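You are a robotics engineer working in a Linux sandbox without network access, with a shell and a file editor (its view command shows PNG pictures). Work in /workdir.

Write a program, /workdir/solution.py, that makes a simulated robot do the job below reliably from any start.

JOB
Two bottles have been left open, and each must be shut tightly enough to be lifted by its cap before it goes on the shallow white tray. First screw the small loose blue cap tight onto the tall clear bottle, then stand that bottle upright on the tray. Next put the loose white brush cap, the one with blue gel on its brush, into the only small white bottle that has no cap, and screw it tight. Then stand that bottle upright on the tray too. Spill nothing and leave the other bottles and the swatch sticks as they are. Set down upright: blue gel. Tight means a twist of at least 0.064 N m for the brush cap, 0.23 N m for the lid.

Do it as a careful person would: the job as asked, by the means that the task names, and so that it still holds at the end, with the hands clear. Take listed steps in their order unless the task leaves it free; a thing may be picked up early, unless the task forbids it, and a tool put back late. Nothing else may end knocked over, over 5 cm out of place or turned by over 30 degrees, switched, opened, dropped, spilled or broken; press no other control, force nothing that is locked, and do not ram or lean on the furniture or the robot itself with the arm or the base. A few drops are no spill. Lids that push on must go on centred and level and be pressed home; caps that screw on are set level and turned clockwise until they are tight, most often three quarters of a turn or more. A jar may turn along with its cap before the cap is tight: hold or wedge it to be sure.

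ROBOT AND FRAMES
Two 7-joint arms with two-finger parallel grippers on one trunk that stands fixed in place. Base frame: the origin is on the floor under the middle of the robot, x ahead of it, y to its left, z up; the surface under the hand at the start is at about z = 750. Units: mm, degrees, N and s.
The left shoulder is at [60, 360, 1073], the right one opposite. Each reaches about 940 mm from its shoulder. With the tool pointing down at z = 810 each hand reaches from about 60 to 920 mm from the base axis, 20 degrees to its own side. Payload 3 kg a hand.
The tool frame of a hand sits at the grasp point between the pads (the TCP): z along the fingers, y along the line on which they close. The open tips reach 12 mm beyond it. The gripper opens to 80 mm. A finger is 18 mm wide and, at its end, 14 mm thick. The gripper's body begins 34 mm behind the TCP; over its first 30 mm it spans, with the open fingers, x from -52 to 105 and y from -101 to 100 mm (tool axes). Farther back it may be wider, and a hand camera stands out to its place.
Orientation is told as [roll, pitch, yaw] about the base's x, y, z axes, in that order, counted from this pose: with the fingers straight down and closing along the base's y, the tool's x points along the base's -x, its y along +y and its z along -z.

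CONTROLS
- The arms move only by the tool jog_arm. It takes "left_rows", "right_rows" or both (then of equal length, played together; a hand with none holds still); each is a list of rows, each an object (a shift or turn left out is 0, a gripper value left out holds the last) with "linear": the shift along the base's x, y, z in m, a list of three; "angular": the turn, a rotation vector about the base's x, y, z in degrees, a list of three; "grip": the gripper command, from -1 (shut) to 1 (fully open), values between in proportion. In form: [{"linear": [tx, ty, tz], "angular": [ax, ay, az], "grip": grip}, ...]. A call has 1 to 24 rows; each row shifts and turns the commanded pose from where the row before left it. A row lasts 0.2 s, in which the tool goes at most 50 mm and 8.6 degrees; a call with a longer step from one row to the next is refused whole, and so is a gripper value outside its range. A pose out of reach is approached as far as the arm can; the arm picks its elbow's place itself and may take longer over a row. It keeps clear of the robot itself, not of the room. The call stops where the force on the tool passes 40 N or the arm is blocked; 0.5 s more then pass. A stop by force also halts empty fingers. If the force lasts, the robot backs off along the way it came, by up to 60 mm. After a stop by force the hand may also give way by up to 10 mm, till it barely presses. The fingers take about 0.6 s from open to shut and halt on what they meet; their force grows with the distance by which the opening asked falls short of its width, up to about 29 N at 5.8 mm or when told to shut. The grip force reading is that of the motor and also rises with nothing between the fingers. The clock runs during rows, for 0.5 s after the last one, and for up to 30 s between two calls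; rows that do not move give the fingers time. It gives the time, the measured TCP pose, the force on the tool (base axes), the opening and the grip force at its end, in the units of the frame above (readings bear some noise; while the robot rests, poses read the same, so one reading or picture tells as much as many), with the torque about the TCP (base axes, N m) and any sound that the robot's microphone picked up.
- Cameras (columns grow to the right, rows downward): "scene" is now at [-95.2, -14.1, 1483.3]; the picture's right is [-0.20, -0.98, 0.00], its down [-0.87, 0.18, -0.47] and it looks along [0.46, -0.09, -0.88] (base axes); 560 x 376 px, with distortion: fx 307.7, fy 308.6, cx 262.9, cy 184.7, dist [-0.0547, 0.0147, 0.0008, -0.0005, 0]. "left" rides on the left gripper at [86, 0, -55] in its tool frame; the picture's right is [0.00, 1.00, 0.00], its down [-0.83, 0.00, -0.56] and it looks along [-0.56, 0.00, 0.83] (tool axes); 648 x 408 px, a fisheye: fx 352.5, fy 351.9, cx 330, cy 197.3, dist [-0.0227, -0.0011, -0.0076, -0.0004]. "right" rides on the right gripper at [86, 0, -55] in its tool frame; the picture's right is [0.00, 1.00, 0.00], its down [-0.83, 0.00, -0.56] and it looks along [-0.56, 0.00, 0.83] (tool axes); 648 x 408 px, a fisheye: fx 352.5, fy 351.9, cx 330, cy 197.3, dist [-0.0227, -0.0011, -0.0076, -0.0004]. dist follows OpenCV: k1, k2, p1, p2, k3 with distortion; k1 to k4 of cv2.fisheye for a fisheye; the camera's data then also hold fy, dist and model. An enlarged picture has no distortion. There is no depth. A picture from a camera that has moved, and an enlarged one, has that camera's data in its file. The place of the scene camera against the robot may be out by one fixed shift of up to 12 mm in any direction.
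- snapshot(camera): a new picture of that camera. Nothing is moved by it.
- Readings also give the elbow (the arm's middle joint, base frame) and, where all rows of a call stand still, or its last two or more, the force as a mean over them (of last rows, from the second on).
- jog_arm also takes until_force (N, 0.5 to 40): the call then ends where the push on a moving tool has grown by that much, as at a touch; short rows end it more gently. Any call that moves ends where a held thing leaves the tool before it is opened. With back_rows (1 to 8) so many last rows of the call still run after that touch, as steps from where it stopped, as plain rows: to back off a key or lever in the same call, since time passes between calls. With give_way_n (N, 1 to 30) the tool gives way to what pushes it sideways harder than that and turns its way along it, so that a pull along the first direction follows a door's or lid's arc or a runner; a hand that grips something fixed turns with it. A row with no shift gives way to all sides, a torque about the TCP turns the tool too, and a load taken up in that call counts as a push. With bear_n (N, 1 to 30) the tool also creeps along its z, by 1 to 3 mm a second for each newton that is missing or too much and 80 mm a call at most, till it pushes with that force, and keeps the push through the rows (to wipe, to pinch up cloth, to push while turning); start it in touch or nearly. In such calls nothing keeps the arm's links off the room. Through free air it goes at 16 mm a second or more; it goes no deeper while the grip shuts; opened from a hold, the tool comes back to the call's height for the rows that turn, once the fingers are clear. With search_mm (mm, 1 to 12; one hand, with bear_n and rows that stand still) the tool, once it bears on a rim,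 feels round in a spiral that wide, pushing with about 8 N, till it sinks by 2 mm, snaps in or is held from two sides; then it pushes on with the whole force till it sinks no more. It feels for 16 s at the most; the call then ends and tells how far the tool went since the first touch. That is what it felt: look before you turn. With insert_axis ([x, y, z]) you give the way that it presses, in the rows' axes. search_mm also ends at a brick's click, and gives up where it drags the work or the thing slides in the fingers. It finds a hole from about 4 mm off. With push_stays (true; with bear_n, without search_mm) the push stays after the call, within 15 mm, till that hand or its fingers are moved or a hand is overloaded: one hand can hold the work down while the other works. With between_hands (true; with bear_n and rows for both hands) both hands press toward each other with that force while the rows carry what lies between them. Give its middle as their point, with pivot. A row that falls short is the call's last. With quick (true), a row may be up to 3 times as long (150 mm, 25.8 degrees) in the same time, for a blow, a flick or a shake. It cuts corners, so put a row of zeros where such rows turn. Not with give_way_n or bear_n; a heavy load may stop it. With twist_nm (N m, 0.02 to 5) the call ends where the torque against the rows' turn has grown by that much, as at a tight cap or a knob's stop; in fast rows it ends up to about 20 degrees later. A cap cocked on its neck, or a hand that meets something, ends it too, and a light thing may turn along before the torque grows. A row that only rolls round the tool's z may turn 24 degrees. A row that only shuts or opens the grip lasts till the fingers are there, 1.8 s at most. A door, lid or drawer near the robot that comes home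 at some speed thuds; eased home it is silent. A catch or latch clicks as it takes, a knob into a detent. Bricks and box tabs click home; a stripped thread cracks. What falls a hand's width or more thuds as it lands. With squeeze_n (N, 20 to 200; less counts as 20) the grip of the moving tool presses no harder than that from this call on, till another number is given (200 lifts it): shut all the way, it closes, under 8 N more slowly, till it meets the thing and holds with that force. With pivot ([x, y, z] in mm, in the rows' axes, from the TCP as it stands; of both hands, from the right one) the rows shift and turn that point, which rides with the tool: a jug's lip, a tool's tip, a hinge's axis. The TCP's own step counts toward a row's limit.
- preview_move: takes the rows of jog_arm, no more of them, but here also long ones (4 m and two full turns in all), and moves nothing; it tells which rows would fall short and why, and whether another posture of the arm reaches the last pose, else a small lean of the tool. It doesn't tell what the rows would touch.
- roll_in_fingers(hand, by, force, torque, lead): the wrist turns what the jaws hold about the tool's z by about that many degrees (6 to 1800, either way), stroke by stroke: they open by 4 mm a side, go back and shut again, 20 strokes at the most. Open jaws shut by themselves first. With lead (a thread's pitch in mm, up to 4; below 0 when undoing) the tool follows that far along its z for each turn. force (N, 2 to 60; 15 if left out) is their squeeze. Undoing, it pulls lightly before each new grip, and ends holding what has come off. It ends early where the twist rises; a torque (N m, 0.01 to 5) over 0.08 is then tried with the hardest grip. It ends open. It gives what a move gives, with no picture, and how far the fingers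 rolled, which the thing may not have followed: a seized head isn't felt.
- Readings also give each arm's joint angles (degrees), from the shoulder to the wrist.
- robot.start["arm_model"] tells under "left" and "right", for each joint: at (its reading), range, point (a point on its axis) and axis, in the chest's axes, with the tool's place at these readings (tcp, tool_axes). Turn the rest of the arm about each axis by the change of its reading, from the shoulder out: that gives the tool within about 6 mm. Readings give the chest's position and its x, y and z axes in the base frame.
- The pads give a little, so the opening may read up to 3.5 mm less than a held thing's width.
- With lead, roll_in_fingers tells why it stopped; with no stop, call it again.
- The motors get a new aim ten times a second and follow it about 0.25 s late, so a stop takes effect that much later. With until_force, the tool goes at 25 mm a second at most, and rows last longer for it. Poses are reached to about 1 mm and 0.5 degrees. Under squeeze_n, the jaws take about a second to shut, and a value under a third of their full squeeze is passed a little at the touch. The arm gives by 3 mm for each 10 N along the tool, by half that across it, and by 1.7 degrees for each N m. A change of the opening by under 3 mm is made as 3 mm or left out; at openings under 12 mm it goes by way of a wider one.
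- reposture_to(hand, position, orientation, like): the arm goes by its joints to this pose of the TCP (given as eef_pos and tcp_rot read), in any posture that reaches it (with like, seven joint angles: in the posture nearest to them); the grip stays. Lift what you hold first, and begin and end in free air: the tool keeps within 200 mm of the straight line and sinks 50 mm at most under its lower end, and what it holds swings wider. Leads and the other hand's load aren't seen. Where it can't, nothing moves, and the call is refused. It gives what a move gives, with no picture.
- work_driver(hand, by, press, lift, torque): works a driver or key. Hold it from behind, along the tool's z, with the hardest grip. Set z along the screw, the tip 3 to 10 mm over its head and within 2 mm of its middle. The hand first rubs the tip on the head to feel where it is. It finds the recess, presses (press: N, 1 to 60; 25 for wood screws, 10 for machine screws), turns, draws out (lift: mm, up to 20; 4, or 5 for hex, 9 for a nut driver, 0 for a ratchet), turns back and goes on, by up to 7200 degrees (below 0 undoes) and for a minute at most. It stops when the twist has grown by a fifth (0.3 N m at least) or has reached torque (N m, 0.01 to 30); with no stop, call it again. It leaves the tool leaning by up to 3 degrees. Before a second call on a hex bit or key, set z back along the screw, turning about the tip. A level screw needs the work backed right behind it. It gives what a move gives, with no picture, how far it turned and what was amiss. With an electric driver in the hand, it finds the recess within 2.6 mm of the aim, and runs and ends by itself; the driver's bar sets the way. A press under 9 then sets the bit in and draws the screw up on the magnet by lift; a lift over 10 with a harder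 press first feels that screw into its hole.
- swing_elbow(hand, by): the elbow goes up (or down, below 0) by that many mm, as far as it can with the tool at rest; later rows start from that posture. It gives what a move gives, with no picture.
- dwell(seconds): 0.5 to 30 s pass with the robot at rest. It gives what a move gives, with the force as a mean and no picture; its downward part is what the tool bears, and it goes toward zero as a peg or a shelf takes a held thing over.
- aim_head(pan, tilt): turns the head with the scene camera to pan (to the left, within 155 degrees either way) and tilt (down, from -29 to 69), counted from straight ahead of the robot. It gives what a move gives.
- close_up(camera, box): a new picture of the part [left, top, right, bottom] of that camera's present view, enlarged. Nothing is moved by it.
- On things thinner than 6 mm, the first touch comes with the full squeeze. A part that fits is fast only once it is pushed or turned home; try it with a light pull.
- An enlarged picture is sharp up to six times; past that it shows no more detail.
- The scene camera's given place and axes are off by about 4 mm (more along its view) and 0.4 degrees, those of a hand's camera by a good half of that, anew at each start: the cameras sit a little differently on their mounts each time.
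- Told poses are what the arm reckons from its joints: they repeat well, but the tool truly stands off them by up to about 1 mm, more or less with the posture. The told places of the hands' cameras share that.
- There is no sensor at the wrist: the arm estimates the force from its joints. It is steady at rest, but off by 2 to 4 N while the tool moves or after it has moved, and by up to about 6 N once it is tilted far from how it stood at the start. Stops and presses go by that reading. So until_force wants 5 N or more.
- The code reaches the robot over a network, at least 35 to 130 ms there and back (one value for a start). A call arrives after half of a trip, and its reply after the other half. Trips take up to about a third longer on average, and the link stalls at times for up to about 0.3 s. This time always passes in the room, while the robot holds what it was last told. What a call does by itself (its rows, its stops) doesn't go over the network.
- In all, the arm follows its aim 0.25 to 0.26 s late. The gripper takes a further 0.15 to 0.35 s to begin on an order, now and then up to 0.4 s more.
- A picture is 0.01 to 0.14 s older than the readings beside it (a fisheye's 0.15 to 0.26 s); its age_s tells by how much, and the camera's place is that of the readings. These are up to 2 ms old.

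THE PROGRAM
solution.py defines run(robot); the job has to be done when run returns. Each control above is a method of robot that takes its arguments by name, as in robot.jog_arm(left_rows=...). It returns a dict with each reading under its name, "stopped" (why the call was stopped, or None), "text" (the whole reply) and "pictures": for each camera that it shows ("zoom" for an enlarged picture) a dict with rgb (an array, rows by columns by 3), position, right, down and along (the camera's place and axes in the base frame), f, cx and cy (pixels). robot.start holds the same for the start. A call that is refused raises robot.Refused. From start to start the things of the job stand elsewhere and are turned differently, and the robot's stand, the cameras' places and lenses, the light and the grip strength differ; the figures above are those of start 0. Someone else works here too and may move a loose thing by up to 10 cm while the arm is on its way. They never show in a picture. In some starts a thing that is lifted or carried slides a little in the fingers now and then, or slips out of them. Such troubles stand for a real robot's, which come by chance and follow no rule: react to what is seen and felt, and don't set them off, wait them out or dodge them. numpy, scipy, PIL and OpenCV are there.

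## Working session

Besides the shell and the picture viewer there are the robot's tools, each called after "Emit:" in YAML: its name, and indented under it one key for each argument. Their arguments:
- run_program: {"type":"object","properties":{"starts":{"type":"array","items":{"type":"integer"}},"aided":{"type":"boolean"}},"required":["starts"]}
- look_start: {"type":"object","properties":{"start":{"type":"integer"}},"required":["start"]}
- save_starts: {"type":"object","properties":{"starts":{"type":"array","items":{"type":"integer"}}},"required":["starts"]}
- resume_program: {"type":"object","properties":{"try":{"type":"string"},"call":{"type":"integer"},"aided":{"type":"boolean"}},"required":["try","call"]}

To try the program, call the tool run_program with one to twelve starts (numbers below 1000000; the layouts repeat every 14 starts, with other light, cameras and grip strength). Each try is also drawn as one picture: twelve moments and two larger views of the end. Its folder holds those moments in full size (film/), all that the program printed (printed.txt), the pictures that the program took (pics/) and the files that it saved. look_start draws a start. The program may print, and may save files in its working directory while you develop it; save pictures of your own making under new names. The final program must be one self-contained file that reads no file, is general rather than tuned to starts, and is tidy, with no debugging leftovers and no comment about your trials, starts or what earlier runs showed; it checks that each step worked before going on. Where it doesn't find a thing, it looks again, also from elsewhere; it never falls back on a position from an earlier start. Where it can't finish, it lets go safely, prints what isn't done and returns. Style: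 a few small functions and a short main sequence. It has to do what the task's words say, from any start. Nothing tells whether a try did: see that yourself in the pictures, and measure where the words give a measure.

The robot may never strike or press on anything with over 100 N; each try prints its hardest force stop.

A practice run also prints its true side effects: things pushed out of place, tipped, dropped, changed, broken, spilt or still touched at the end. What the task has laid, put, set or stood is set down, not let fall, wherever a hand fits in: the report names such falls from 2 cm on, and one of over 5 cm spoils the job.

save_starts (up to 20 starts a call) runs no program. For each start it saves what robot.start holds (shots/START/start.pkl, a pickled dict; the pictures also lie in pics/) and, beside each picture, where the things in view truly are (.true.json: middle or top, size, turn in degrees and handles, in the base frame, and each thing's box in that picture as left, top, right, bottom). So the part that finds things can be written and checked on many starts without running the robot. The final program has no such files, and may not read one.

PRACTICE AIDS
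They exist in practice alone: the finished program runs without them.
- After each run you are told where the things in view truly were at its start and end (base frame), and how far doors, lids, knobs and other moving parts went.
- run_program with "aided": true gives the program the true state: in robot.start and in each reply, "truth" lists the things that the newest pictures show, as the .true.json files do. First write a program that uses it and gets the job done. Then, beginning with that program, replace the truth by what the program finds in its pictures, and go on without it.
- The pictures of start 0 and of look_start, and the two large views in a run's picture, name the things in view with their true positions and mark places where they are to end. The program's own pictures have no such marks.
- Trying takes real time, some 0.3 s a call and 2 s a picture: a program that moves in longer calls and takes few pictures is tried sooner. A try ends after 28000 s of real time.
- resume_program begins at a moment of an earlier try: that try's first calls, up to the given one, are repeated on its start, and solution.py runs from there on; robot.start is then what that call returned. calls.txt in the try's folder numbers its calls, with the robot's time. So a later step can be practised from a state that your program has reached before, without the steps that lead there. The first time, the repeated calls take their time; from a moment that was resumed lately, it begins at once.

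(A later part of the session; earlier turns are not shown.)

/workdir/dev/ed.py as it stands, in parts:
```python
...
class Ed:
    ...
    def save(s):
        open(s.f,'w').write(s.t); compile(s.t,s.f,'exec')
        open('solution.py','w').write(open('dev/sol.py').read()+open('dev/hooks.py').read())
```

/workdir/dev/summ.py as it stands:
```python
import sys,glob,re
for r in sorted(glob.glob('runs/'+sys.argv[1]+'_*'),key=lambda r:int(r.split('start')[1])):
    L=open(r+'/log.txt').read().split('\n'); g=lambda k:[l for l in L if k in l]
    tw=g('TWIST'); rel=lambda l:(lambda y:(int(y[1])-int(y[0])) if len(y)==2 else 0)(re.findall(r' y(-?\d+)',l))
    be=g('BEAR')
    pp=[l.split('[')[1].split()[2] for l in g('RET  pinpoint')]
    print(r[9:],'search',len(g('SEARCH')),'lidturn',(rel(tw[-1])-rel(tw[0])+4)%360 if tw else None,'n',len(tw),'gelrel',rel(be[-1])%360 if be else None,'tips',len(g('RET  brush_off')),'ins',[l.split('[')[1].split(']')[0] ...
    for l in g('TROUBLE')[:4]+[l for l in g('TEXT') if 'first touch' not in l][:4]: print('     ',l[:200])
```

View /workdir/v/a127.png

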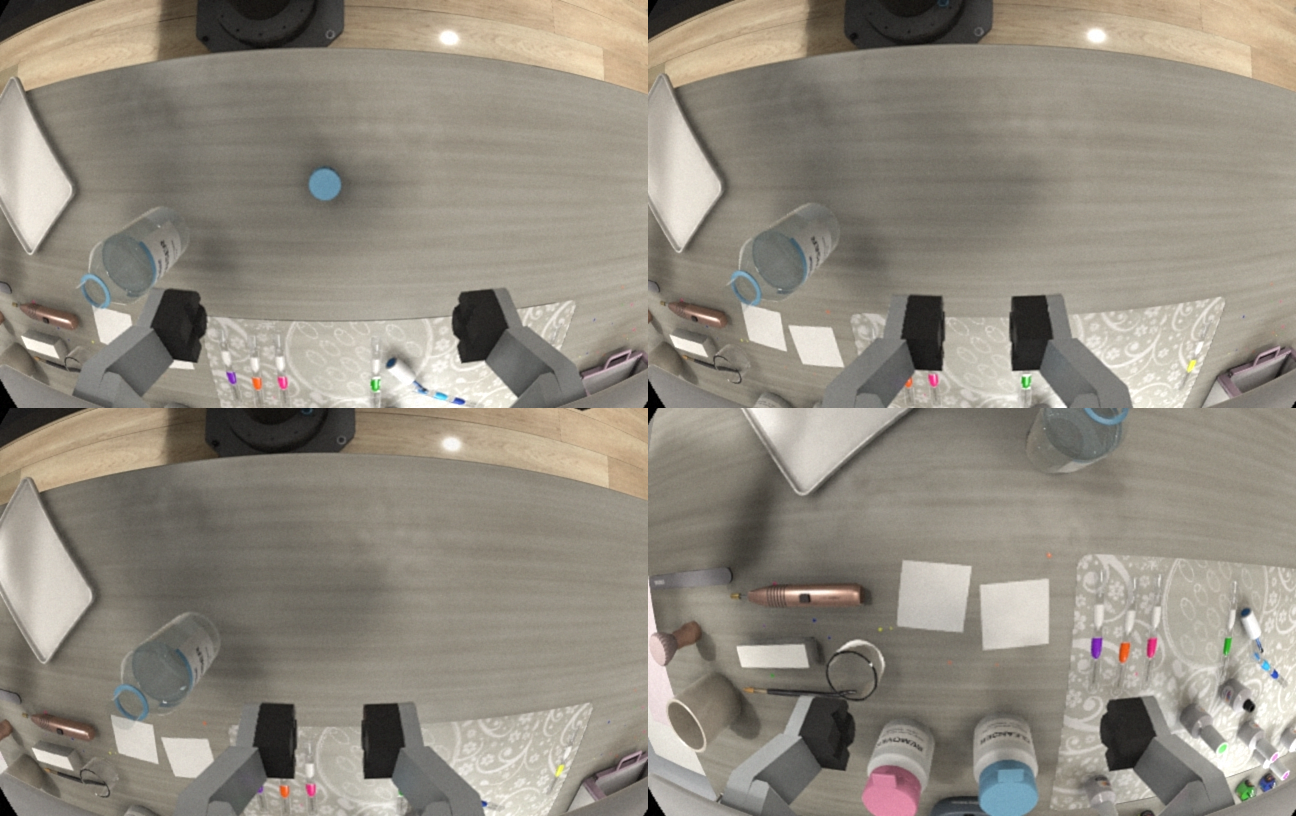

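```bash
cd /workdir; python3 -c "import sys;sys.path.insert(0,'dev');from ed import Ed;Ed().save()"; sed -i "s/g('TOUCH insert_brush')/[l for l in g('TOUCH') if 'lower_brush' in l]/" dev/summ.py
```

```text
(no output)
```

Emit:
run_program:
  starts: [131,132,133,134,135,136,137,138,139,140,141,142]
  aided: true

```text
start 131: the program ran to its end; ended at 693 s after 556 calls; force stops 0; side effects: cleanser bottle tipped; swatch tray was pushed out of place; picture: runs/035_start131/film.png
truly, at the start (base frame, mm): cleanser refill bottle middle [422.0, 34.0, 824.0], turned -53.0 degrees; white swatch tray middle [394.0, -168.0, 756.0], turned -11.0 degrees; blue gel bottle middle [654.0, 261.0, 777.0], turned -4.0 degrees; brush cap middle [725.0, 326.0, 793.0], turned -102.0 degrees; yellow swatch stick middle [595.0, 476.0, 753.0], turned 179.0 degrees; blue swatch stick middle [636.0, 342.0, 753.0], turned -119.0 degrees; brush cap middle [578.0, 276.0, 760.0], turned -47.0 degrees; ninety-nine second button middle [675.0, 609.0, 843.0], slid to -0.0 (shut 0.0, open 2.0); brush cap middle [765.0, 455.0, 793.0], turned -102.0 degrees; brush cap middle [778.0, 390.0, 793.0], turned -100.0 degrees; brush cap middle [681.0, 204.0, 793.0], turned -117.0 degrees; pink gel bottle middle [725.0, 326.0, 777.0], turned -102.0 degrees; green swatch stick middle [581.0, 237.0, 753.0], turned -177.0 degrees; flowered work mat middle [658.0, 270.0, 751.0], turned -90.0 degrees; light bar middle [915.0, 391.0, 1077.0], turned to 0.0 degrees (shut 0.0, open 40.0); lint-free wipe middle [539.0, -91.0, 750.0], its own corners [[511.0, -56.0, 750.0], [505.0, -118.0, 751.0], [567.0, -126.0, 750.0], [573.0, -64.0, 751.0]], 100% lying open
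truly, at the end (base frame, mm): cleanser refill bottle middle [399.0, -81.0, 28.0], turned 156.0 degrees; white swatch tray middle [323.0, -213.0, 756.0], turned -45.0 degrees; blue gel bottle middle [311.0, -185.0, 780.0], turned 63.0 degrees; dusting brush middle [580.0, -400.0, 787.0], turned -90.0 degrees; ninety-nine second button middle [675.0, 609.0, 843.0], slid to -0.0 (shut 0.0, open 2.0); yellow swatch stick middle [595.0, 476.0, 753.0], turned 179.0 degrees; emery board middle [515.0, -405.0, 752.0], turned -89.0 degrees; sixty second button middle [675.0, 645.0, 843.0], slid to -0.0 (shut 0.0, open 2.0); thirty second button middle [675.0, 681.0, 843.0], slid to -0.0 (shut 0.0, open 2.0); brush pot middle [665.0, -375.0, 793.0], turned -90.0 degrees; drill bit middle [535.0, -305.0, 760.0], turned to -0.0 degrees (shut 0.0, open 360.0); blue swatch stick middle [636.0, 342.0, 753.0], turned -119.0 degrees; brush cap middle [765.0, 455.0, 793.0], turned -102.0 degrees; brush cap middle [725.0, 326.0, 793.0], turned -102.0 degrees; gel curing lamp middle [730.0, 645.0, 796.0], turned -90.0 degrees; green swatch stick middle [581.0, 235.0, 753.0], turned -177.0 degrees
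truly, parts that move: ninety-nine second button slides from 0 (shut) to 2 (open) mm: -0 at the start, -0 to -0 on the way, -0 at the end; light bar turns from 0 (shut) to 40 (open) degrees: 0 at the start, 0 to 0 on the way, 0 at the end; cleanser dispenser lid turns from 0 (shut) to 125 (open) degrees: 0 at the start, 0 to 0 on the way, 0 at the end; drill switch slides from 0 (shut) to 7 (open) mm: 0 at the start, 0 to 0 on the way, 0 at the end; sixty second button slides from 0 (shut) to 2 (open) mm: -0 at the start, -0 to -0 on the way, -0 at the end; remover dispenser lid turns from 0 (shut) to 125 (open) degrees: 0 at the start, 0 to 0 on the way, 0 at the end; thirty second button slides from 0 (shut) to 2 (open) mm: -0 at the start, -0 to -0 on the way, -0 at the end; drill bit turns from 0 (shut) to 360 (open) degrees: -0 at the start, -0 to -0 on the way, -0 at the end
Could not stand the gel bottle on the tray: the shut gel bottle does not stand on the tray.
Both bottles are shut and on the tray.

start 132: the program ran to its end; ended at 539 s after 437 calls; force stops 0; side effects: none; picture: runs/035_start132/film.png
truly, at the start (base frame, mm): cleanser refill bottle middle [283.0, 75.0, 824.0], turned -85.0 degrees; white swatch tray middle [317.0, -119.0, 756.0], turned -19.0 degrees; blue gel bottle middle [604.0, 261.0, 777.0], turned -4.0 degrees; cleanser dispenser lid middle [632.0, -25.0, 850.0], turned to 0.0 degrees (shut 0.0, open 125.0); remover dispenser lid middle [642.0, -125.0, 850.0], turned to 0.0 degrees (shut 0.0, open 125.0); brush cap middle [528.0, 276.0, 760.0], turned -47.0 degrees; lint-free wipe middle [489.0, -91.0, 750.0], its own corners [[461.0, -56.0, 750.0], [455.0, -118.0, 751.0], [517.0, -126.0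, 750.0], [523.0, -64.0, 751.0]], 100% lying open; lint-free wipe middle [506.0, -16.0, 750.0], its own corners [[472.0, 13.0, 750.0], [478.0, -48.0, 750.0], [540.0, -45.0, 750.0], [534.0, 17.0, 750.0]], 100% lying open; brush cap middle [675.0, 326.0, 793.0], turned -102.0 degrees; brush cap middle [631.0, 204.0, 793.0], turned -117.0 degrees; purple swatch stick middle [526.0, 65.0, 753.0], turned -178.0 degrees; blue swatch stick middle [586.0, 342.0, 753.0], turned -119.0 degrees; green swatch stick middle [531.0, 237.0, 753.0], turned -177.0 degrees; drill switch middle [485.0, -209.0, 773.0], slid to 0.0 (shut 0.0, open 7.0); cleanser dispenser middle [636.0, -25.0, 800.0], turned -90.0 degrees; orange swatch stick middle [532.0, 97.0, 753.0], turned 178.0 degrees
truly, at the end (base frame, mm): cleanser refill bottle middle [275.0, -107.0, 828.0], turned -85.0 degrees; white swatch tray middle [317.0, -119.0, 756.0], turned -19.0 degrees; blue gel bottle middle [368.0, -139.0, 780.0], turned 57.0 degrees; ninety-nine second button middle [625.0, 609.0, 843.0], slid to -0.0 (shut 0.0, open 2.0); sixty second button middle [625.0, 645.0, 843.0], slid to -0.0 (shut 0.0, open 2.0); dusting brush middle [530.0, -400.0, 787.0], turned -90.0 degrees; yellow swatch stick middle [545.0, 476.0, 753.0], turned 179.0 degrees; thirty second button middle [625.0, 681.0, 843.0], slid to -0.0 (shut 0.0, open 2.0); emery board middle [465.0, -405.0, 752.0], turned -89.0 degrees; brush pot middle [615.0, -375.0, 793.0], turned -90.0 degrees; brush cap middle [715.0, 455.0, 793.0], turned -102.0 degrees; blue swatch stick middle [586.0, 342.0, 753.0], turned -119.0 degrees; brush cap middle [675.0, 326.0, 793.0], turned -102.0 degrees; gel curing lamp middle [680.0, 645.0, 796.0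], turned -90.0 degrees; drill bit middle [485.0, -305.0, 760.0], turned to -0.0 degrees (shut 0.0, open 360.0); brush cap middle [728.0, 390.0, 793.0], turned -100.0 degrees
truly, parts that move: cleanser dispenser lid turns from 0 (shut) to 125 (open) degrees: 0 at the start, 0 to 0 on the way, 0 at the end; remover dispenser lid turns from 0 (shut) to 125 (open) degrees: 0 at the start, 0 to 0 on the way, 0 at the end; drill switch slides from 0 (shut) to 7 (open) mm: 0 at the start, 0 to 0 on the way, 0 at the end; ninety-nine second button slides from 0 (shut) to 2 (open) mm: -0 at the start, -0 to -0 on the way, -0 at the end; sixty second button slides from 0 (shut) to 2 (open) mm: -0 at the start, -0 to -0 on the way, -0 at the end; thirty second button slides from 0 (shut) to 2 (open) mm: -0 at the start, -0 to -0 on the way, -0 at the end; drill bit turns from 0 (shut) to 360 (open) degrees: -0 at the start, -0 to -0 on the way, -0 at the end
Both bottles are shut and on the tray.

start 133: the program ran to its end; ended at 595 s after 498 calls; force stops 0; side effects: none; picture: runs/035_start133/film.png
truly, at the start (base frame, mm): cleanser refill bottle middle [272.0, 0.0, 824.0], turned 96.0 degrees; white swatch tray middle [336.0, -210.0, 756.0], turned -163.0 degrees; blue gel bottle middle [604.0, 211.0, 777.0], turned -4.0 degrees; remover dispenser lid middle [642.0, -175.0, 850.0], turned to 0.0 degrees (shut 0.0, open 125.0); cleanser dispenser lid middle [632.0, -75.0, 850.0], turned to 0.0 degrees (shut 0.0, open 125.0); brush cap middle [675.0, 276.0, 793.0], turned -102.0 degrees; light bar middle [865.0, 340.0, 1077.0], turned to 0.0 degrees (shut 0.0, open 40.0); brush cap middle [728.0, 340.0, 793.0], turned -100.0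 degrees; brush cap middle [715.0, 405.0, 793.0], turned -102.0 degrees; remover dispenser middle [645.0, -175.0, 800.0], turned -90.0 degrees; cleanser dispenser middle [635.0, -75.0, 800.0], turned -90.0 degrees; ninety-nine second button middle [625.0, 559.0, 843.0], slid to -0.0 (shut 0.0, open 2.0); blue swatch stick middle [586.0, 292.0, 753.0], turned -119.0 degrees; brush cap middle [631.0, 154.0, 793.0], turned -117.0 degrees; pink gel bottle middle [675.0, 276.0, 777.0], turned -102.0 degrees; yellow swatch stick middle [545.0, 426.0, 753.0], turned 179.0 degrees
truly, at the end (base frame, mm): cleanser refill bottle middle [293.0, -221.0, 828.0], turned 96.0 degrees; white swatch tray middle [336.0, -210.0, 756.0], turned -163.0 degrees; blue gel bottle middle [388.0, -193.0, 780.0], turned 62.0 degrees; ninety-nine second button middle [625.0, 559.0, 843.0], slid to -0.0 (shut 0.0, open 2.0); dusting brush middle [530.0, -450.0, 787.0], turned -90.0 degrees; sixty second button middle [625.0, 595.0, 843.0], slid to -0.0 (shut 0.0, open 2.0); thirty second button middle [625.0, 631.0, 843.0], slid to -0.0 (shut 0.0, open 2.0); emery board middle [465.0, -455.0, 752.0], turned -89.0 degrees; yellow swatch stick middle [545.0, 426.0, 753.0], turned 179.0 degrees; brush pot middle [615.0, -425.0, 793.0], turned -90.0 degrees; drill bit middle [485.0, -355.0, 760.0], turned to -0.0 degrees (shut 0.0, open 360.0); gel curing lamp middle [680.0, 595.0, 796.0], turned -90.0 degrees; curing lamp tray middle [657.0, 595.0, 762.0], slid to 0.0 (shut 0.0, open 125.0); brush cap middle [715.0, 405.0, 793.0], turned -102.0 degrees; lid middle [293.0, -221.0, 897.0], turned 152.0 degrees; buffing block middle [545.0, -310.0, 762.0], turned -86.0 degrees
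truly, parts that move: remover dispenser lid turns from 0 (shut) to 125 (open) degrees: 0 at the start, 0 to 0 on the way, 0 at the end; cleanser dispenser lid turns from 0 (shut) to 125 (open) degrees: 0 at the start, 0 to 0 on the way, 0 at the end; light bar turns from 0 (shut) to 40 (open) degrees: 0 at the start, 0 to 0 on the way, 0 at the end; ninety-nine second button slides from 0 (shut) to 2 (open) mm: -0 at the start, -0 to -0 on the way, -0 at the end; sixty second button slides from 0 (shut) to 2 (open) mm: -0 at the start, -0 to -0 on the way, -0 at the end; thirty second button slides from 0 (shut) to 2 (open) mm: -0 at the start, -0 to -0 on the way, -0 at the end; mixer cup slides from 0 (shut) to 4 (open) mm: -0 at the start, -0 to -0 on the way, -0 at the end; mixer switch turns from -12 (shut) to 12 (open) degrees: -12 at the start, -12 to -12 on the way, -12 at the end
Could not stand the gel bottle on the tray: a thing slipped out of the fingers.
Both bottles are shut and on the tray.

start 134: the program ran to its end; ended at 552 s after 435 calls; force stops 0; side effects: none; picture: runs/035_start134/film.png
truly, at the start (base frame, mm): cleanser refill bottle middle [380.0, -27.0, 824.0], turned -138.0 degrees; white swatch tray middle [314.0, -286.0, 756.0], turned -117.0 degrees; blue gel bottle middle [654.0, 211.0, 777.0], turned -4.0 degrees; remover dispenser lid middle [692.0, -175.0, 850.0], turned to 0.0 degrees (shut 0.0, open 125.0); remover dispenser middle [695.0, -175.0, 800.0], turned -90.0 degrees; buffing block middle [595.0, -310.0, 762.0], turned -86.0 degrees; cleanser dispenser lid middle [682.0, -75.0, 850.0], turned to 0.0 degrees (shut 0.0, open 125.0); glass brush dish middle [605.0, -215.0, 768.0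], turned -90.0 degrees; drill switch middle [535.0, -259.0, 773.0], slid to 0.0 (shut 0.0, open 7.0); nail art brush middle [647.0, -303.0, 754.0], turned -87.0 degrees; brush pot middle [665.0, -425.0, 793.0], turned -90.0 degrees; nail drill middle [535.0, -270.0, 760.0], turned -90.0 degrees; drill bit middle [535.0, -355.0, 760.0], turned to -0.0 degrees (shut 0.0, open 360.0); dusting brush middle [580.0, -450.0, 787.0], turned -90.0 degrees; cleanser dispenser middle [685.0, -75.0, 800.0], turned -90.0 degrees; brush cap middle [681.0, 154.0, 793.0], turned -117.0 degrees
truly, at the end (base frame, mm): cleanser refill bottle middle [295.0, -325.0, 828.0], turned -139.0 degrees; white swatch tray middle [314.0, -286.0, 756.0], turned -117.0 degrees; blue gel bottle middle [339.0, -236.0, 780.0], turned 56.0 degrees; lid middle [295.0, -325.0, 898.0], turned 133.0 degrees; dusting brush middle [580.0, -450.0, 787.0], turned -90.0 degrees; ninety-nine second button middle [675.0, 559.0, 843.0], slid to -0.0 (shut 0.0, open 2.0); emery board middle [515.0, -455.0, 752.0], turned -89.0 degrees; sixty second button middle [675.0, 595.0, 843.0], slid to -0.0 (shut 0.0, open 2.0); thirty second button middle [675.0, 631.0, 843.0], slid to -0.0 (shut 0.0, open 2.0); yellow swatch stick middle [595.0, 426.0, 753.0], turned 179.0 degrees; brush pot middle [665.0, -425.0, 793.0], turned -90.0 degrees; drill bit middle [535.0, -355.0, 760.0], turned to -0.0 degrees (shut 0.0, open 360.0); gel curing lamp middle [730.0, 595.0, 796.0], turned -90.0 degrees; buffing block middle [595.0, -310.0, 762.0], turned -86.0 degrees; curing lamp tray middle [707.0, 595.0, 762.0], slid to 0.0 (shut 0.0, open 125.0); brush cap middle [339.0, -236.0, 796.0], turned -94.0 degrees
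truly, parts that move: remover dispenser lid turns from 0 (shut) to 125 (open) degrees: 0 at the start, 0 to 0 on the way, 0 at the end; cleanser dispenser lid turns from 0 (shut) to 125 (open) degrees: 0 at the start, 0 to 0 on the way, 0 at the end; drill switch slides from 0 (shut) to 7 (open) mm: 0 at the start, 0 to 0 on the way, 0 at the end; drill bit turns from 0 (shut) to 360 (open) degrees: -0 at the start, -0 to -0 on the way, -0 at the end; ninety-nine second button slides from 0 (shut) to 2 (open) mm: -0 at the start, -0 to -0 on the way, -0 at the end; sixty second button slides from 0 (shut) to 2 (open) mm: -0 at the start, -0 to -0 on the way, -0 at the end; thirty second button slides from 0 (shut) to 2 (open) mm: -0 at the start, -0 to -0 on the way, -0 at the end; curing lamp tray slides from 0 (shut) to 125 (open) mm: 0 at the start, 0 to 0 on the way, 0 at the end
Both bottles are shut and on the tray.

start 135: the program ran to its end; ended at 665 s after 537 calls; force stops 0; side effects: swatch tray was pushed out of place; picture: runs/035_start135/film.png
truly, at the start (base frame, mm): cleanser refill bottle middle [383.0, -39.0, 824.0], turned 38.0 degrees; white swatch tray middle [387.0, -210.0, 756.0], turned 100.0 degrees; blue gel bottle middle [704.0, 161.0, 777.0], turned -4.0 degrees; brush cap middle [775.0, 225.0, 793.0], turned -102.0 degrees; light bar middle [965.0, 290.0, 1077.0], turned to 0.0 degrees (shut 0.0, open 40.0); brush cap middle [731.0, 104.0, 793.0], turned -117.0 degrees; remover dispenser lid middle [742.0, -225.0, 850.0], turned to 0.0 degrees (shut 0.0, open 125.0); cleanser dispenser lid middle [732.0, -125.0, 850.0], turned to 0.0 degrees (shut 0.0, open 125.0); brush cap middle [828.0, 290.0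, 793.0], turned -100.0 degrees; blue swatch stick middle [686.0, 242.0, 753.0], turned -119.0 degrees; brush cap middle [628.0, 176.0, 760.0], turned -47.0 degrees; brush cap middle [815.0, 355.0, 793.0], turned -102.0 degrees; yellow swatch stick middle [645.0, 376.0, 753.0], turned 179.0 degrees; pink gel bottle middle [775.0, 225.0, 777.0], turned -102.0 degrees; ninety-nine second button middle [725.0, 509.0, 843.0], slid to -0.0 (shut 0.0, open 2.0); green swatch stick middle [631.0, 137.0, 753.0], turned -177.0 degrees
truly, at the end (base frame, mm): cleanser refill bottle middle [392.0, -314.0, 828.0], turned 151.0 degrees; white swatch tray middle [380.0, -270.0, 756.0], turned 102.0 degrees; blue gel bottle middle [365.0, -220.0, 780.0], turned 57.0 degrees; lid middle [392.0, -314.0, 898.0], turned -94.0 degrees; dusting brush middle [630.0, -500.0, 787.0], turned -90.0 degrees; emery board middle [565.0, -505.0, 752.0], turned -89.0 degrees; ninety-nine second button middle [725.0, 509.0, 843.0], slid to -0.0 (shut 0.0, open 2.0); drill bit middle [585.0, -405.0, 760.0], turned to -0.0 degrees (shut 0.0, open 360.0); sixty second button middle [725.0, 545.0, 843.0], slid to -0.0 (shut 0.0, open 2.0); thirty second button middle [725.0, 581.0, 843.0], slid to -0.0 (shut 0.0, open 2.0); brush pot middle [715.0, -475.0, 793.0], turned -90.0 degrees; yellow swatch stick middle [645.0, 376.0, 753.0], turned 179.0 degrees; drill switch middle [585.0, -309.0, 773.0], slid to 0.0 (shut 0.0, open 7.0); buffing block middle [645.0, -360.0, 762.0], turned -86.0 degrees; nail drill middle [585.0, -320.0, 760.0], turned -90.0 degrees; brush cap middle [365.0, -220.0, 796.0], turned -92.0 degrees
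truly, parts that move: light bar turns from 0 (shut) to 40 (open) degrees: 0 at the start, 0 to 0 on the way, 0 at the end; remover dispenser lid turns from 0 (shut) to 125 (open) degrees: 0 at the start, 0 to 0 on the way, 0 at the end; cleanser dispenser lid turns from 0 (shut) to 125 (open) degrees: 0 at the start, 0 to 0 on the way, 0 at the end; ninety-nine second button slides from 0 (shut) to 2 (open) mm: -0 at the start, -0 to -0 on the way, -0 at the end; drill switch slides from 0 (shut) to 7 (open) mm: 0 at the start, 0 to 0 on the way, 0 at the end; sixty second button slides from 0 (shut) to 2 (open) mm: -0 at the start, -0 to -0 on the way, -0 at the end; thirty second button slides from 0 (shut) to 2 (open) mm: -0 at the start, -0 to -0 on the way, -0 at the end; drill bit turns from 0 (shut) to 360 (open) degrees: -0 at the start, -0 to -0 on the way, -0 at the end
Could not stand the gel bottle on the tray: the shut gel bottle does not stand on the tray.
Both bottles are shut and on the tray.

start 136: the program ran to its end; ended at 535 s after 444 calls; force stops 0; side effects: none; picture: runs/035_start136/film.png
truly, at the start (base frame, mm): cleanser refill bottle middle [421.0, 64.0, 824.0], turned 111.0 degrees; white swatch tray middle [366.0, -94.0, 756.0], turned -93.0 degrees; blue gel bottle middle [654.0, 261.0, 777.0], turned -4.0 degrees; remover dispenser lid middle [692.0, -125.0, 850.0], turned to 0.0 degrees (shut 0.0, open 125.0); cleanser dispenser lid middle [682.0, -25.0, 850.0], turned to 0.0 degrees (shut 0.0, open 125.0); remover dispenser middle [695.0, -125.0, 800.0], turned -90.0 degrees; cleanser dispenser middle [685.0, -25.0, 800.0], turned -90.0 degrees; glass brush dish middle [605.0, -165.0, 768.0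], turned -90.0 degrees; drill switch middle [535.0, -209.0, 773.0], slid to 0.0 (shut 0.0, open 7.0); mixer cup middle [835.0, -60.0, 816.0], slid to -0.0 (shut 0.0, open 4.0); mixer switch middle [793.0, -60.0, 785.0], turned to -12.0 degrees (shut -12.0, open 12.0); buffing block middle [595.0, -260.0, 762.0], turned -86.0 degrees; nail drill middle [535.0, -220.0, 760.0], turned -90.0 degrees; nail art brush middle [647.0, -253.0, 754.0], turned -87.0 degrees; lint-free wipe middle [539.0, -91.0, 750.0], its own corners [[511.0, -56.0, 750.0], [505.0, -118.0, 751.0], [567.0, -126.0, 750.0], [573.0, -64.0, 751.0]], 100% lying open; brush cap middle [578.0, 276.0, 760.0], turned -47.0 degrees
truly, at the end (base frame, mm): cleanser refill bottle middle [361.0, -141.0, 828.0], turned 111.0 degrees; white swatch tray middle [366.0, -94.0, 756.0], turned -93.0 degrees; blue gel bottle middle [365.0, -42.0, 780.0], turned 56.0 degrees; dusting brush middle [580.0, -400.0, 787.0], turned -90.0 degrees; ninety-nine second button middle [675.0, 609.0, 843.0], slid to -0.0 (shut 0.0, open 2.0); yellow swatch stick middle [595.0, 476.0, 753.0], turned 179.0 degrees; emery board middle [515.0, -405.0, 752.0], turned -89.0 degrees; sixty second button middle [675.0, 645.0, 843.0], slid to -0.0 (shut 0.0, open 2.0); thirty second button middle [675.0, 681.0, 843.0], slid to -0.0 (shut 0.0, open 2.0); brush pot middle [665.0, -375.0, 793.0], turned -90.0 degrees; drill bit middle [535.0, -305.0, 760.0], turned to -0.0 degrees (shut 0.0, open 360.0); blue swatch stick middle [636.0, 342.0, 753.0], turned -119.0 degrees; brush cap middle [765.0, 455.0, 793.0], turned -102.0 degrees; brush cap middle [726.0, 325.0, 793.0], turned -102.0 degrees; gel curing lamp middle [730.0, 645.0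, 796.0], turned -90.0 degrees; green swatch stick middle [581.0, 237.0, 753.0], turned -177.0 degrees
truly, parts that move: remover dispenser lid turns from 0 (shut) to 125 (open) degrees: 0 at the start, 0 to 0 on the way, 0 at the end; cleanser dispenser lid turns from 0 (shut) to 125 (open) degrees: 0 at the start, 0 to 0 on the way, 0 at the end; drill switch slides from 0 (shut) to 7 (open) mm: 0 at the start, 0 to 0 on the way, 0 at the end; mixer cup slides from 0 (shut) to 4 (open) mm: -0 at the start, -0 to -0 on the way, -0 at the end; mixer switch turns from -12 (shut) to 12 (open) degrees: -12 at the start, -12 to -12 on the way, -12 at the end; ninety-nine second button slides from 0 (shut) to 2 (open) mm: -0 at the start, -0 to -0 on the way, -0 at the end; sixty second button slides from 0 (shut) to 2 (open) mm: -0 at the start, -0 to -0 on the way, -0 at the end; thirty second button slides from 0 (shut) to 2 (open) mm: -0 at the start, -0 to -0 on the way, -0 at the end
Both bottles are shut and on the tray.

start 137: the program ran to its end; ended at 530 s after 430 calls; force stops 0; side effects: none; picture: runs/035_start137/film.png
truly, at the start (base frame, mm): cleanser refill bottle middle [445.0, 41.0, 824.0], turned -162.0 degrees; white swatch tray middle [364.0, -247.0, 756.0], turned 159.0 degrees; blue gel bottle middle [654.0, 261.0, 777.0], turned -4.0 degrees; remover dispenser lid middle [692.0, -125.0, 850.0], turned to 0.0 degrees (shut 0.0, open 125.0); cleanser dispenser lid middle [682.0, -25.0, 850.0], turned to 0.0 degrees (shut 0.0, open 125.0); brush cap middle [578.0, 276.0, 760.0], turned -47.0 degrees; green swatch stick middle [581.0, 237.0, 753.0], turned -177.0 degrees; remover dispenser middle [695.0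, -125.0, 800.0], turned -90.0 degrees; drill switch middle [535.0, -209.0, 773.0], slid to 0.0 (shut 0.0, open 7.0); glass brush dish middle [605.0, -165.0, 768.0], turned -90.0 degrees; brush cap middle [681.0, 204.0, 793.0], turned -117.0 degrees; nail drill middle [535.0, -220.0, 760.0], turned -90.0 degrees; blue swatch stick middle [636.0, 342.0, 753.0], turned -119.0 degrees; buffing block middle [595.0, -260.0, 762.0], turned -86.0 degrees; lid middle [350.0, 180.0, 758.0], turned -90.0 degrees; brush cap middle [725.0, 326.0, 793.0], turned -102.0 degrees
truly, at the end (base frame, mm): cleanser refill bottle middle [320.0, -237.0, 828.0], turned -161.0 degrees; white swatch tray middle [364.0, -247.0, 756.0], turned 159.0 degrees; blue gel bottle middle [413.0, -271.0, 780.0], turned 67.0 degrees; dusting brush middle [580.0, -400.0, 787.0], turned -90.0 degrees; ninety-nine second button middle [675.0, 609.0, 843.0], slid to -0.0 (shut 0.0, open 2.0); yellow swatch stick middle [595.0, 476.0, 753.0], turned 179.0 degrees; emery board middle [515.0, -405.0, 752.0], turned -89.0 degrees; sixty second button middle [675.0, 645.0, 843.0], slid to -0.0 (shut 0.0, open 2.0); thirty second button middle [675.0, 681.0, 843.0], slid to -0.0 (shut 0.0, open 2.0); lid middle [320.0, -237.0, 897.0], turned 106.0 degrees; brush cap middle [413.0, -271.0, 796.0], turned -82.0 degrees; brush pot middle [665.0, -375.0, 793.0], turned -90.0 degrees; drill bit middle [535.0, -305.0, 760.0], turned to -0.0 degrees (shut 0.0, open 360.0); blue swatch stick middle [636.0, 342.0, 753.0], turned -119.0 degrees; brush cap middle [765.0, 455.0, 793.0], turned -102.0 degrees; brush cap middle [725.0, 326.0, 793.0], turned -102.0 degrees
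truly, parts that move: remover dispenser lid turns from 0 (shut) to 125 (open) degrees: 0 at the start, 0 to 0 on the way, 0 at the end; cleanser dispenser lid turns from 0 (shut) to 125 (open) degrees: 0 at the start, 0 to 0 on the way, 0 at the end; drill switch slides from 0 (shut) to 7 (open) mm: 0 at the start, 0 to 0 on the way, 0 at the end; drill bit turns from 0 (shut) to 360 (open) degrees: -0 at the start, -0 to -0 on the way, -0 at the end; ninety-nine second button slides from 0 (shut) to 2 (open) mm: -0 at the start, -0 to -0 on the way, -0 at the end; sixty second button slides from 0 (shut) to 2 (open) mm: -0 at the start, -0 to -0 on the way, -0 at the end; thirty second button slides from 0 (shut) to 2 (open) mm: -0 at the start, -0 to -0 on the way, -0 at the end; curing lamp tray slides from 0 (shut) to 125 (open) mm: 0 at the start, 0 to 0 on the way, 0 at the end
Both bottles are shut and on the tray.

start 138: the program ran to its end; ended at 612 s after 488 calls; force stops 0; side effects: none; picture: runs/035_start138/film.png
truly, at the start (base frame, mm): cleanser refill bottle middle [361.0, 5.0, 824.0], turned -90.0 degrees; white swatch tray middle [304.0, -243.0, 756.0], turned 101.0 degrees; blue gel bottle middle [654.0, 261.0, 777.0], turned -4.0 degrees; remover dispenser lid middle [692.0, -125.0, 850.0], turned to 0.0 degrees (shut 0.0, open 125.0); cleanser dispenser lid middle [682.0, -25.0, 850.0], turned to 0.0 degrees (shut 0.0, open 125.0); brush cap middle [681.0, 204.0, 793.0], turned -117.0 degrees; brush cap middle [578.0, 276.0, 760.0], turned -47.0 degrees; remover dispenser middle [695.0, -125.0, 800.0], turned -90.0 degrees; green swatch stick middle [581.0, 237.0, 753.0], turned -177.0 degrees; brush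 cap middle [694.0, 151.0, 793.0], turned -50.0 degrees; brush cap middle [725.0, 326.0, 793.0], turned -102.0 degrees; green gel bottle middle [681.0, 204.0, 777.0], turned -117.0 degrees; blue swatch stick middle [636.0, 342.0, 753.0], turned -119.0 degrees; flowered work mat middle [658.0, 270.0, 751.0], turned -90.0 degrees; glass brush dish middle [605.0, -165.0, 768.0], turned -90.0 degrees; pink swatch stick middle [578.0, 128.0, 753.0], turned -179.0 degrees
truly, at the end (base frame, mm): cleanser refill bottle middle [313.0, -286.0, 828.0], turned -90.0 degrees; white swatch tray middle [304.0, -243.0, 756.0], turned 101.0 degrees; blue gel bottle middle [291.0, -189.0, 780.0], turned 61.0 degrees; lid middle [313.0, -286.0, 897.0], turned 137.0 degrees; dusting brush middle [580.0, -400.0, 787.0], turned -90.0 degrees; ninety-nine second button middle [675.0, 609.0, 843.0], slid to -0.0 (shut 0.0, open 2.0); yellow swatch stick middle [595.0, 476.0, 753.0], turned 179.0 degrees; emery board middle [515.0, -405.0, 752.0], turned -89.0 degrees; sixty second button middle [675.0, 645.0, 843.0], slid to -0.0 (shut 0.0, open 2.0); thirty second button middle [675.0, 681.0, 843.0], slid to -0.0 (shut 0.0, open 2.0); brush pot middle [665.0, -375.0, 793.0], turned -90.0 degrees; drill bit middle [535.0, -305.0, 760.0], turned to -0.0 degrees (shut 0.0, open 360.0); blue swatch stick middle [636.0, 342.0, 753.0], turned -119.0 degrees; brush cap middle [765.0, 455.0, 793.0], turned -102.0 degrees; brush cap middle [726.0, 326.0, 793.0], turned -102.0 degrees; gel curing lamp middle [730.0, 645.0, 796.0], turned -90.0 degrees
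truly, parts that move: remover dispenser lid turns from 0 (shut) to 125 (open) degrees: 0 at the start, 0 to 0 on the way, 0 at the end; cleanser dispenser lid turns from 0 (shut) to 125 (open) degrees: 0 at the start, 0 to 0 on the way, 0 at the end; drill switch slides from 0 (shut) to 7 (open) mm: 0 at the start, 0 to 0 on the way, 0 at the end; ninety-nine second button slides from 0 (shut) to 2 (open) mm: -0 at the start, -0 to -0 on the way, -0 at the end; mixer cup slides from 0 (shut) to 4 (open) mm: -0 at the start, -0 to -0 on the way, -0 at the end; sixty second button slides from 0 (shut) to 2 (open) mm: -0 at the start, -0 to -0 on the way, -0 at the end; thirty second button slides from 0 (shut) to 2 (open) mm: -0 at the start, -0 to -0 on the way, -0 at the end; drill bit turns from 0 (shut) to 360 (open) degrees: -0 at the start, -0 to -0 on the way, -0 at the end
Could not stand the gel bottle on the tray: a thing slipped out of the fingers.
Both bottles are shut and on the tray.

start 139: the program ran to its end; ended at 629 s after 478 calls; force stops 0; side effects: none; picture: runs/035_start139/film.png
truly, at the start (base frame, mm): cleanser refill bottle middle [512.0, -15.0, 824.0], turned 25.0 degrees; white swatch tray middle [364.0, -207.0, 756.0], turned -107.0 degrees; blue gel bottle middle [704.0, 211.0, 777.0], turned -4.0 degrees; remover dispenser lid middle [742.0, -175.0, 850.0], turned to 0.0 degrees (shut 0.0, open 125.0); drill switch middle [585.0, -259.0, 773.0], slid to 0.0 (shut 0.0, open 7.0); nail drill middle [585.0, -270.0, 760.0], turned -90.0 degrees; glass brush dish middle [655.0, -215.0, 768.0], turned -90.0 degrees; cleanser dispenser lid middle [732.0, -75.0, 850.0], turned to 0.0 degrees (shut 0.0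, open 125.0); buffing block middle [645.0, -310.0, 762.0], turned -86.0 degrees; lint-free wipe middle [589.0, -141.0, 750.0], its own corners [[561.0, -106.0, 750.0], [555.0, -168.0, 751.0], [617.0, -176.0, 750.0], [623.0, -114.0, 751.0]], 100% lying open; drill bit middle [585.0, -355.0, 760.0], turned to -0.0 degrees (shut 0.0, open 360.0); remover dispenser middle [745.0, -175.0, 800.0], turned -90.0 degrees; nail art brush middle [697.0, -303.0, 754.0], turned -87.0 degrees; brush cap middle [628.0, 226.0, 760.0], turned -47.0 degrees; lint-free wipe middle [606.0, -66.0, 750.0], its own corners [[572.0, -37.0, 750.0], [578.0, -99.0, 750.0], [640.0, -95.0, 750.0], [634.0, -33.0, 750.0]], 100% lying open; cleanser dispenser middle [735.0, -75.0, 800.0], turned -90.0 degrees
truly, at the end (base frame, mm): cleanser refill bottle middle [347.0, -253.0, 828.0], turned 23.0 degrees; white swatch tray middle [364.0, -207.0, 756.0], turned -107.0 degrees; blue gel bottle middle [376.0, -160.0, 780.0], turned 57.0 degrees; dusting brush middle [630.0, -450.0, 787.0], turned -90.0 degrees; emery board middle [565.0, -455.0, 752.0], turned -89.0 degrees; lid middle [347.0, -253.0, 897.0], turned 101.0 degrees; ninety-nine second button middle [725.0, 559.0, 843.0], slid to -0.0 (shut 0.0, open 2.0); sixty second button middle [725.0, 595.0, 843.0], slid to -0.0 (shut 0.0, open 2.0); yellow swatch stick middle [645.0, 426.0, 753.0], turned 179.0 degrees; thirty second button middle [725.0, 631.0, 843.0], slid to -0.0 (shut 0.0, open 2.0); drill bit middle [585.0, -355.0, 760.0], turned to -0.0 degrees (shut 0.0, open 360.0); brush pot middle [715.0, -425.0, 793.0], turned -90.0 degrees; buffing block middle [645.0, -310.0, 762.0], turned -86.0 degrees
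truly, parts that move: remover dispenser lid turns from 0 (shut) to 125 (open) degrees: 0 at the start, 0 to 0 on the way, 0 at the end; drill switch slides from 0 (shut) to 7 (open) mm: 0 at the start, 0 to 0 on the way, 0 at the end; cleanser dispenser lid turns from 0 (shut) to 125 (open) degrees: 0 at the start, 0 to 0 on the way, 0 at the end; drill bit turns from 0 (shut) to 360 (open) degrees: -0 at the start, -0 to -0 on the way, -0 at the end; ninety-nine second button slides from 0 (shut) to 2 (open) mm: -0 at the start, -0 to -0 on the way, -0 at the end; sixty second button slides from 0 (shut) to 2 (open) mm: -0 at the start, -0 to -0 on the way, -0 at the end; thirty second button slides from 0 (shut) to 2 (open) mm: -0 at the start, -0 to -0 on the way, -0 at the end
Could not put the brush cap into the gel bottle: a thing slipped out of the fingers.
Both bottles are shut and on the tray.

start 140: the program ran to its end; ended at 389 s after 381 calls; force stops 0; side effects: gel blue/cap is still touched; picture: runs/035_start140/film.png
truly, at the start (base frame, mm): cleanser refill bottle middle [369.0, 104.0, 824.0], turned 104.0 degrees; white swatch tray middle [385.0, -39.0, 756.0], turned 3.0 degrees; blue gel bottle middle [704.0, 261.0, 777.0], turned -4.0 degrees; lint-free wipe middle [589.0, -91.0, 750.0], its own corners [[561.0, -56.0, 750.0], [555.0, -118.0, 751.0], [617.0, -126.0, 750.0], [623.0, -64.0, 751.0]], 100% lying open; drill switch middle [585.0, -209.0, 773.0], slid to 0.0 (shut 0.0, open 7.0); lint-free wipe middle [606.0, -16.0, 750.0], its own corners [[572.0, 13.0, 750.0], [578.0, -49.0, 750.0], [640.0, -45.0, 750.0], [634.0, 17.0, 750.0]], 100% lying open; nail drill middle [585.0, -220.0, 760.0], turned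 -90.0 degrees; lid middle [400.0, 180.0, 758.0], turned -90.0 degrees; cleanser dispenser lid middle [732.0, -25.0, 850.0], turned to 0.0 degrees (shut 0.0, open 125.0); purple swatch stick middle [626.0, 65.0, 753.0], turned -178.0 degrees; brush cap middle [628.0, 276.0, 760.0], turned -47.0 degrees; glass brush dish middle [655.0, -165.0, 768.0], turned -90.0 degrees; remover dispenser lid middle [742.0, -125.0, 850.0], turned to 0.0 degrees (shut 0.0, open 125.0); orange swatch stick middle [632.0, 97.0, 753.0], turned 178.0 degrees; green swatch stick middle [631.0, 237.0, 753.0], turned -177.0 degrees; pink swatch stick middle [628.0, 128.0, 753.0], turned -179.0 degrees
truly, at the end (base frame, mm): cleanser refill bottle middle [339.0, -45.0, 828.0], turned 110.0 degrees; white swatch tray middle [385.0, -39.0, 756.0], turned 3.0 degrees; blue gel bottle middle [690.0, 275.0, 777.0], turned -9.0 degrees; brush cap middle [635.0, 279.0, 966.0], turned -38.0 degrees; brush cap middle [731.0, 204.0, 793.0], turned -117.0 degrees; green swatch stick middle [630.0, 237.0, 753.0], turned -177.0 degrees; pink swatch stick middle [628.0, 128.0, 753.0], turned -179.0 degrees; brush cap middle [775.0, 325.0, 793.0], turned -102.0 degrees; brush cap middle [744.0, 151.0, 793.0], turned -50.0 degrees; orange swatch stick middle [632.0, 97.0, 753.0], turned 178.0 degrees; purple swatch stick middle [626.0, 65.0, 753.0], turned -178.0 degrees; green gel bottle middle [731.0, 204.0, 777.0], turned -117.0 degrees; flowered work mat middle [708.0, 270.0, 751.0], turned -90.0 degrees; blue swatch stick middle [686.0, 342.0, 753.0], turned -119.0 degrees; cleanser dispenser lid middle [732.0, -25.0, 850.0], turned to 0.0 degrees (shut 0.0, open 125.0); pink gel bottle middle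 [775.0, 325.0, 777.0], turned -102.0 degrees
truly, parts that move: drill switch slides from 0 (shut) to 7 (open) mm: 0 at the start, 0 to 0 on the way, 0 at the end; cleanser dispenser lid turns from 0 (shut) to 125 (open) degrees: 0 at the start, 0 to 0 on the way, 0 at the end; remover dispenser lid turns from 0 (shut) to 125 (open) degrees: 0 at the start, 0 to 0 on the way, 0 at the end; ninety-nine second button slides from 0 (shut) to 2 (open) mm: -0 at the start, -0 to -0 on the way, -0 at the end; sixty second button slides from 0 (shut) to 2 (open) mm: -0 at the start, -0 to -0 on the way, -0 at the end; thirty second button slides from 0 (shut) to 2 (open) mm: -0 at the start, -0 to -0 on the way, -0 at the end; drill bit turns from 0 (shut) to 360 (open) degrees: -0 at the start, -0 to -0 on the way, -0 at the end
Could not put the brush cap into the gel bottle: the brush stem is not over the gel bottle's neck.
Could not clear the hands: the left arm does not reach [616. 263. 980.].
Could not clear the hands: the left arm does not reach [616. 263. 980.].
Could not clear the hands: the left arm does not reach [616. 263. 980.].
Could not clear the hands: the left arm does not reach [616. 263. 980.].
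Could not clear the hands: the left arm does not reach [616. 263. 980.].
Could not clear the hands: the left arm does not reach [616. 263. 980.].
Could not clear the hands: the left arm does not reach [616. 263. 980.].
Could not clear the hands: the left arm does not reach [616. 263. 980.].
Not done: put the brush cap into the gel bottle; screw the brush cap tight; stand the gel bottle on the tray.

start 141: the program ran to its end; ended at 586 s after 457 calls; force stops 0; side effects: none; picture: runs/035_start141/film.png
truly, at the start (base frame, mm): cleanser refill bottle middle [451.0, 18.0, 824.0], turned 153.0 degrees; white swatch tray middle [374.0, -210.0, 756.0], turned -143.0 degrees; blue gel bottle middle [704.0, 261.0, 777.0], turned -4.0 degrees; remover dispenser lid middle [742.0, -125.0, 850.0], turned to 0.0 degrees (shut 0.0, open 125.0); cleanser dispenser lid middle [732.0, -25.0, 850.0], turned to 0.0 degrees (shut 0.0, open 125.0); remover dispenser middle [746.0, -125.0, 800.0], turned -90.0 degrees; cleanser dispenser middle [736.0, -25.0, 800.0], turned -90.0 degrees; glass brush dish middle [655.0, -165.0, 768.0], turned -90.0 degrees; drill switch middle [585.0, -209.0, 773.0], slid to 0.0 (shut 0.0, open 7.0); lint-free wipe middle [589.0, -91.0, 750.0], its own corners [[561.0, -56.0, 750.0], [555.0, -118.0, 751.0], [617.0, -126.0, 750.0], [623.0, -64.0, 751.0]], 100% lying open; nail drill middle [585.0, -220.0, 760.0], turned -90.0 degrees; lint-free wipe middle [606.0, -16.0, 750.0], its own corners [[572.0, 13.0, 750.0], [578.0, -48.0, 750.0], [640.0, -45.0, 750.0], [634.0, 17.0, 750.0]], 100% lying open; buffing block middle [645.0, -260.0, 762.0], turned -86.0 degrees; nail art brush middle [697.0, -252.0, 754.0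], turned -87.0 degrees; mixer switch middle [843.0, -60.0, 785.0], turned to -12.0 degrees (shut -12.0, open 12.0); mixer cup middle [885.0, -60.0, 816.0], slid to -0.0 (shut 0.0, open 4.0)
truly, at the end (base frame, mm): cleanser refill bottle middle [340.0, -238.0, 828.0], turned 170.0 degrees; white swatch tray middle [374.0, -210.0, 756.0], turned -143.0 degrees; blue gel bottle middle [417.0, -178.0, 780.0], turned 56.0 degrees; dusting brush middle [630.0, -400.0, 787.0], turned -90.0 degrees; emery board middle [565.0, -405.0, 752.0], turned -89.0 degrees; lid middle [340.0, -238.0, 897.0], turned 140.0 degrees; yellow swatch stick middle [645.0, 476.0, 753.0], turned 179.0 degrees; ninety-nine second button middle [725.0, 609.0, 843.0], slid to -0.0 (shut 0.0, open 2.0); sixty second button middle [725.0, 645.0, 843.0], slid to -0.0 (shut 0.0, open 2.0); thirty second button middle [725.0, 681.0, 843.0], slid to -0.0 (shut 0.0, open 2.0); drill bit middle [585.0, -305.0, 760.0], turned to -0.0 degrees (shut 0.0, open 360.0); brush pot middle [715.0, -375.0, 793.0], turned -90.0 degrees; blue swatch stick middle [686.0, 342.0, 753.0], turned -119.0 degrees
truly, parts that move: remover dispenser lid turns from 0 (shut) to 125 (open) degrees: 0 at the start, 0 to 0 on the way, 0 at the end; cleanser dispenser lid turns from 0 (shut) to 125 (open) degrees: 0 at the start, 0 to 0 on the way, 0 at the end; drill switch slides from 0 (shut) to 7 (open) mm: 0 at the start, 0 to 0 on the way, 0 at the end; mixer switch turns from -12 (shut) to 12 (open) degrees: -12 at the start, -12 to -12 on the way, -12 at the end; mixer cup slides from 0 (shut) to 4 (open) mm: -0 at the start, -0 to -0 on the way, -0 at the end; ninety-nine second button slides from 0 (shut) to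 2 (open) mm: -0 at the start, -0 to -0 on the way, -0 at the end; sixty second button slides from 0 (shut) to 2 (open) mm: -0 at the start, -0 to -0 on the way, -0 at the end; thirty second button slides from 0 (shut) to 2 (open) mm: -0 at the start, -0 to -0 on the way, -0 at the end
Both bottles are shut and on the tray.

start 142: the program ran to its end; ended at 539 s after 436 calls; force stops 0; side effects: none; picture: runs/035_start142/film.png
truly, at the start (base frame, mm): cleanser refill bottle middle [355.0, -28.0, 824.0], turned 35.0 degrees; white swatch tray middle [340.0, -265.0, 756.0], turned -86.0 degrees; blue gel bottle middle [654.0, 211.0, 777.0], turned -4.0 degrees; remover dispenser lid middle [692.0, -175.0, 850.0], turned to 0.0 degrees (shut 0.0, open 125.0); brush cap middle [578.0, 226.0, 760.0], turned -47.0 degrees; cleanser dispenser lid middle [682.0, -75.0, 850.0], turned to 0.0 degrees (shut 0.0, open 125.0); green swatch stick middle [581.0, 187.0, 753.0], turned -177.0 degrees; brush cap middle [681.0, 154.0, 793.0], turned -117.0 degrees; lid middle [350.0, 130.0, 758.0], turned -90.0 degrees; blue swatch stick middle [636.0, 292.0, 753.0], turned -119.0 degrees; brush cap middle [725.0, 276.0, 793.0], turned -102.0 degrees; pink swatch stick middle [578.0, 78.0, 753.0], turned -179.0 degrees; brush cap middle [694.0, 101.0, 793.0], turned -50.0 degrees; remover dispenser middle [695.0, -175.0, 800.0], turned -90.0 degrees; flowered work mat middle [658.0, 220.0, 751.0], turned -90.0 degrees; green gel bottle middle [681.0, 154.0, 777.0], turned -117.0 degrees
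truly, at the end (base frame, mm): cleanser refill bottle middle [343.0, -311.0, 828.0], turned 39.0 degrees; white swatch tray middle [340.0, -265.0, 756.0], turned -86.0 degrees; blue gel bottle middle [338.0, -212.0, 780.0], turned 68.0 degrees; lid middle [343.0, -311.0, 897.0], turned 140.0 degrees; dusting brush middle [580.0, -450.0, 787.0], turned -90.0 degrees; ninety-nine second button middle [675.0, 559.0, 843.0], slid to -0.0 (shut 0.0, open 2.0); emery board middle [515.0, -455.0, 752.0], turned -89.0 degrees; sixty second button middle [675.0, 595.0, 843.0], slid to -0.0 (shut 0.0, open 2.0); thirty second button middle [675.0, 631.0, 843.0], slid to -0.0 (shut 0.0, open 2.0); yellow swatch stick middle [595.0, 426.0, 753.0], turned 179.0 degrees; brush pot middle [665.0, -425.0, 793.0], turned -90.0 degrees; drill bit middle [535.0, -355.0, 760.0], turned to -0.0 degrees (shut 0.0, open 360.0); gel curing lamp middle [730.0, 595.0, 796.0], turned -90.0 degrees; buffing block middle [595.0, -310.0, 762.0], turned -86.0 degrees; curing lamp tray middle [707.0, 595.0, 762.0], slid to 0.0 (shut 0.0, open 125.0); drill switch middle [535.0, -259.0, 773.0], slid to 0.0 (shut 0.0, open 7.0)
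truly, parts that move: remover dispenser lid turns from 0 (shut) to 125 (open) degrees: 0 at the start, 0 to 0 on the way, 0 at the end; cleanser dispenser lid turns from 0 (shut) to 125 (open) degrees: 0 at the start, 0 to 0 on the way, 0 at the end; ninety-nine second button slides from 0 (shut) to 2 (open) mm: -0 at the start, -0 to -0 on the way, -0 at the end; sixty second button slides from 0 (shut) to 2 (open) mm: -0 at the start, -0 to -0 on the way, -0 at the end; thirty second button slides from 0 (shut) to 2 (open) mm: -0 at the start, -0 to -0 on the way, -0 at the end; mixer cup slides from 0 (shut) to 4 (open) mm: -0 at the start, -0 to -0 on the way, -0 at the end; drill switch slides from 0 (shut) to 7 (open) mm: 0 at the start, 0 to 0 on the way, 0 at the end; mixer switch turns from -12 (shut) to 12 (open) degrees: -12 at the start, -12 to -12 on the way, -12 at the end
Both bottles are shut and on the tray.
```

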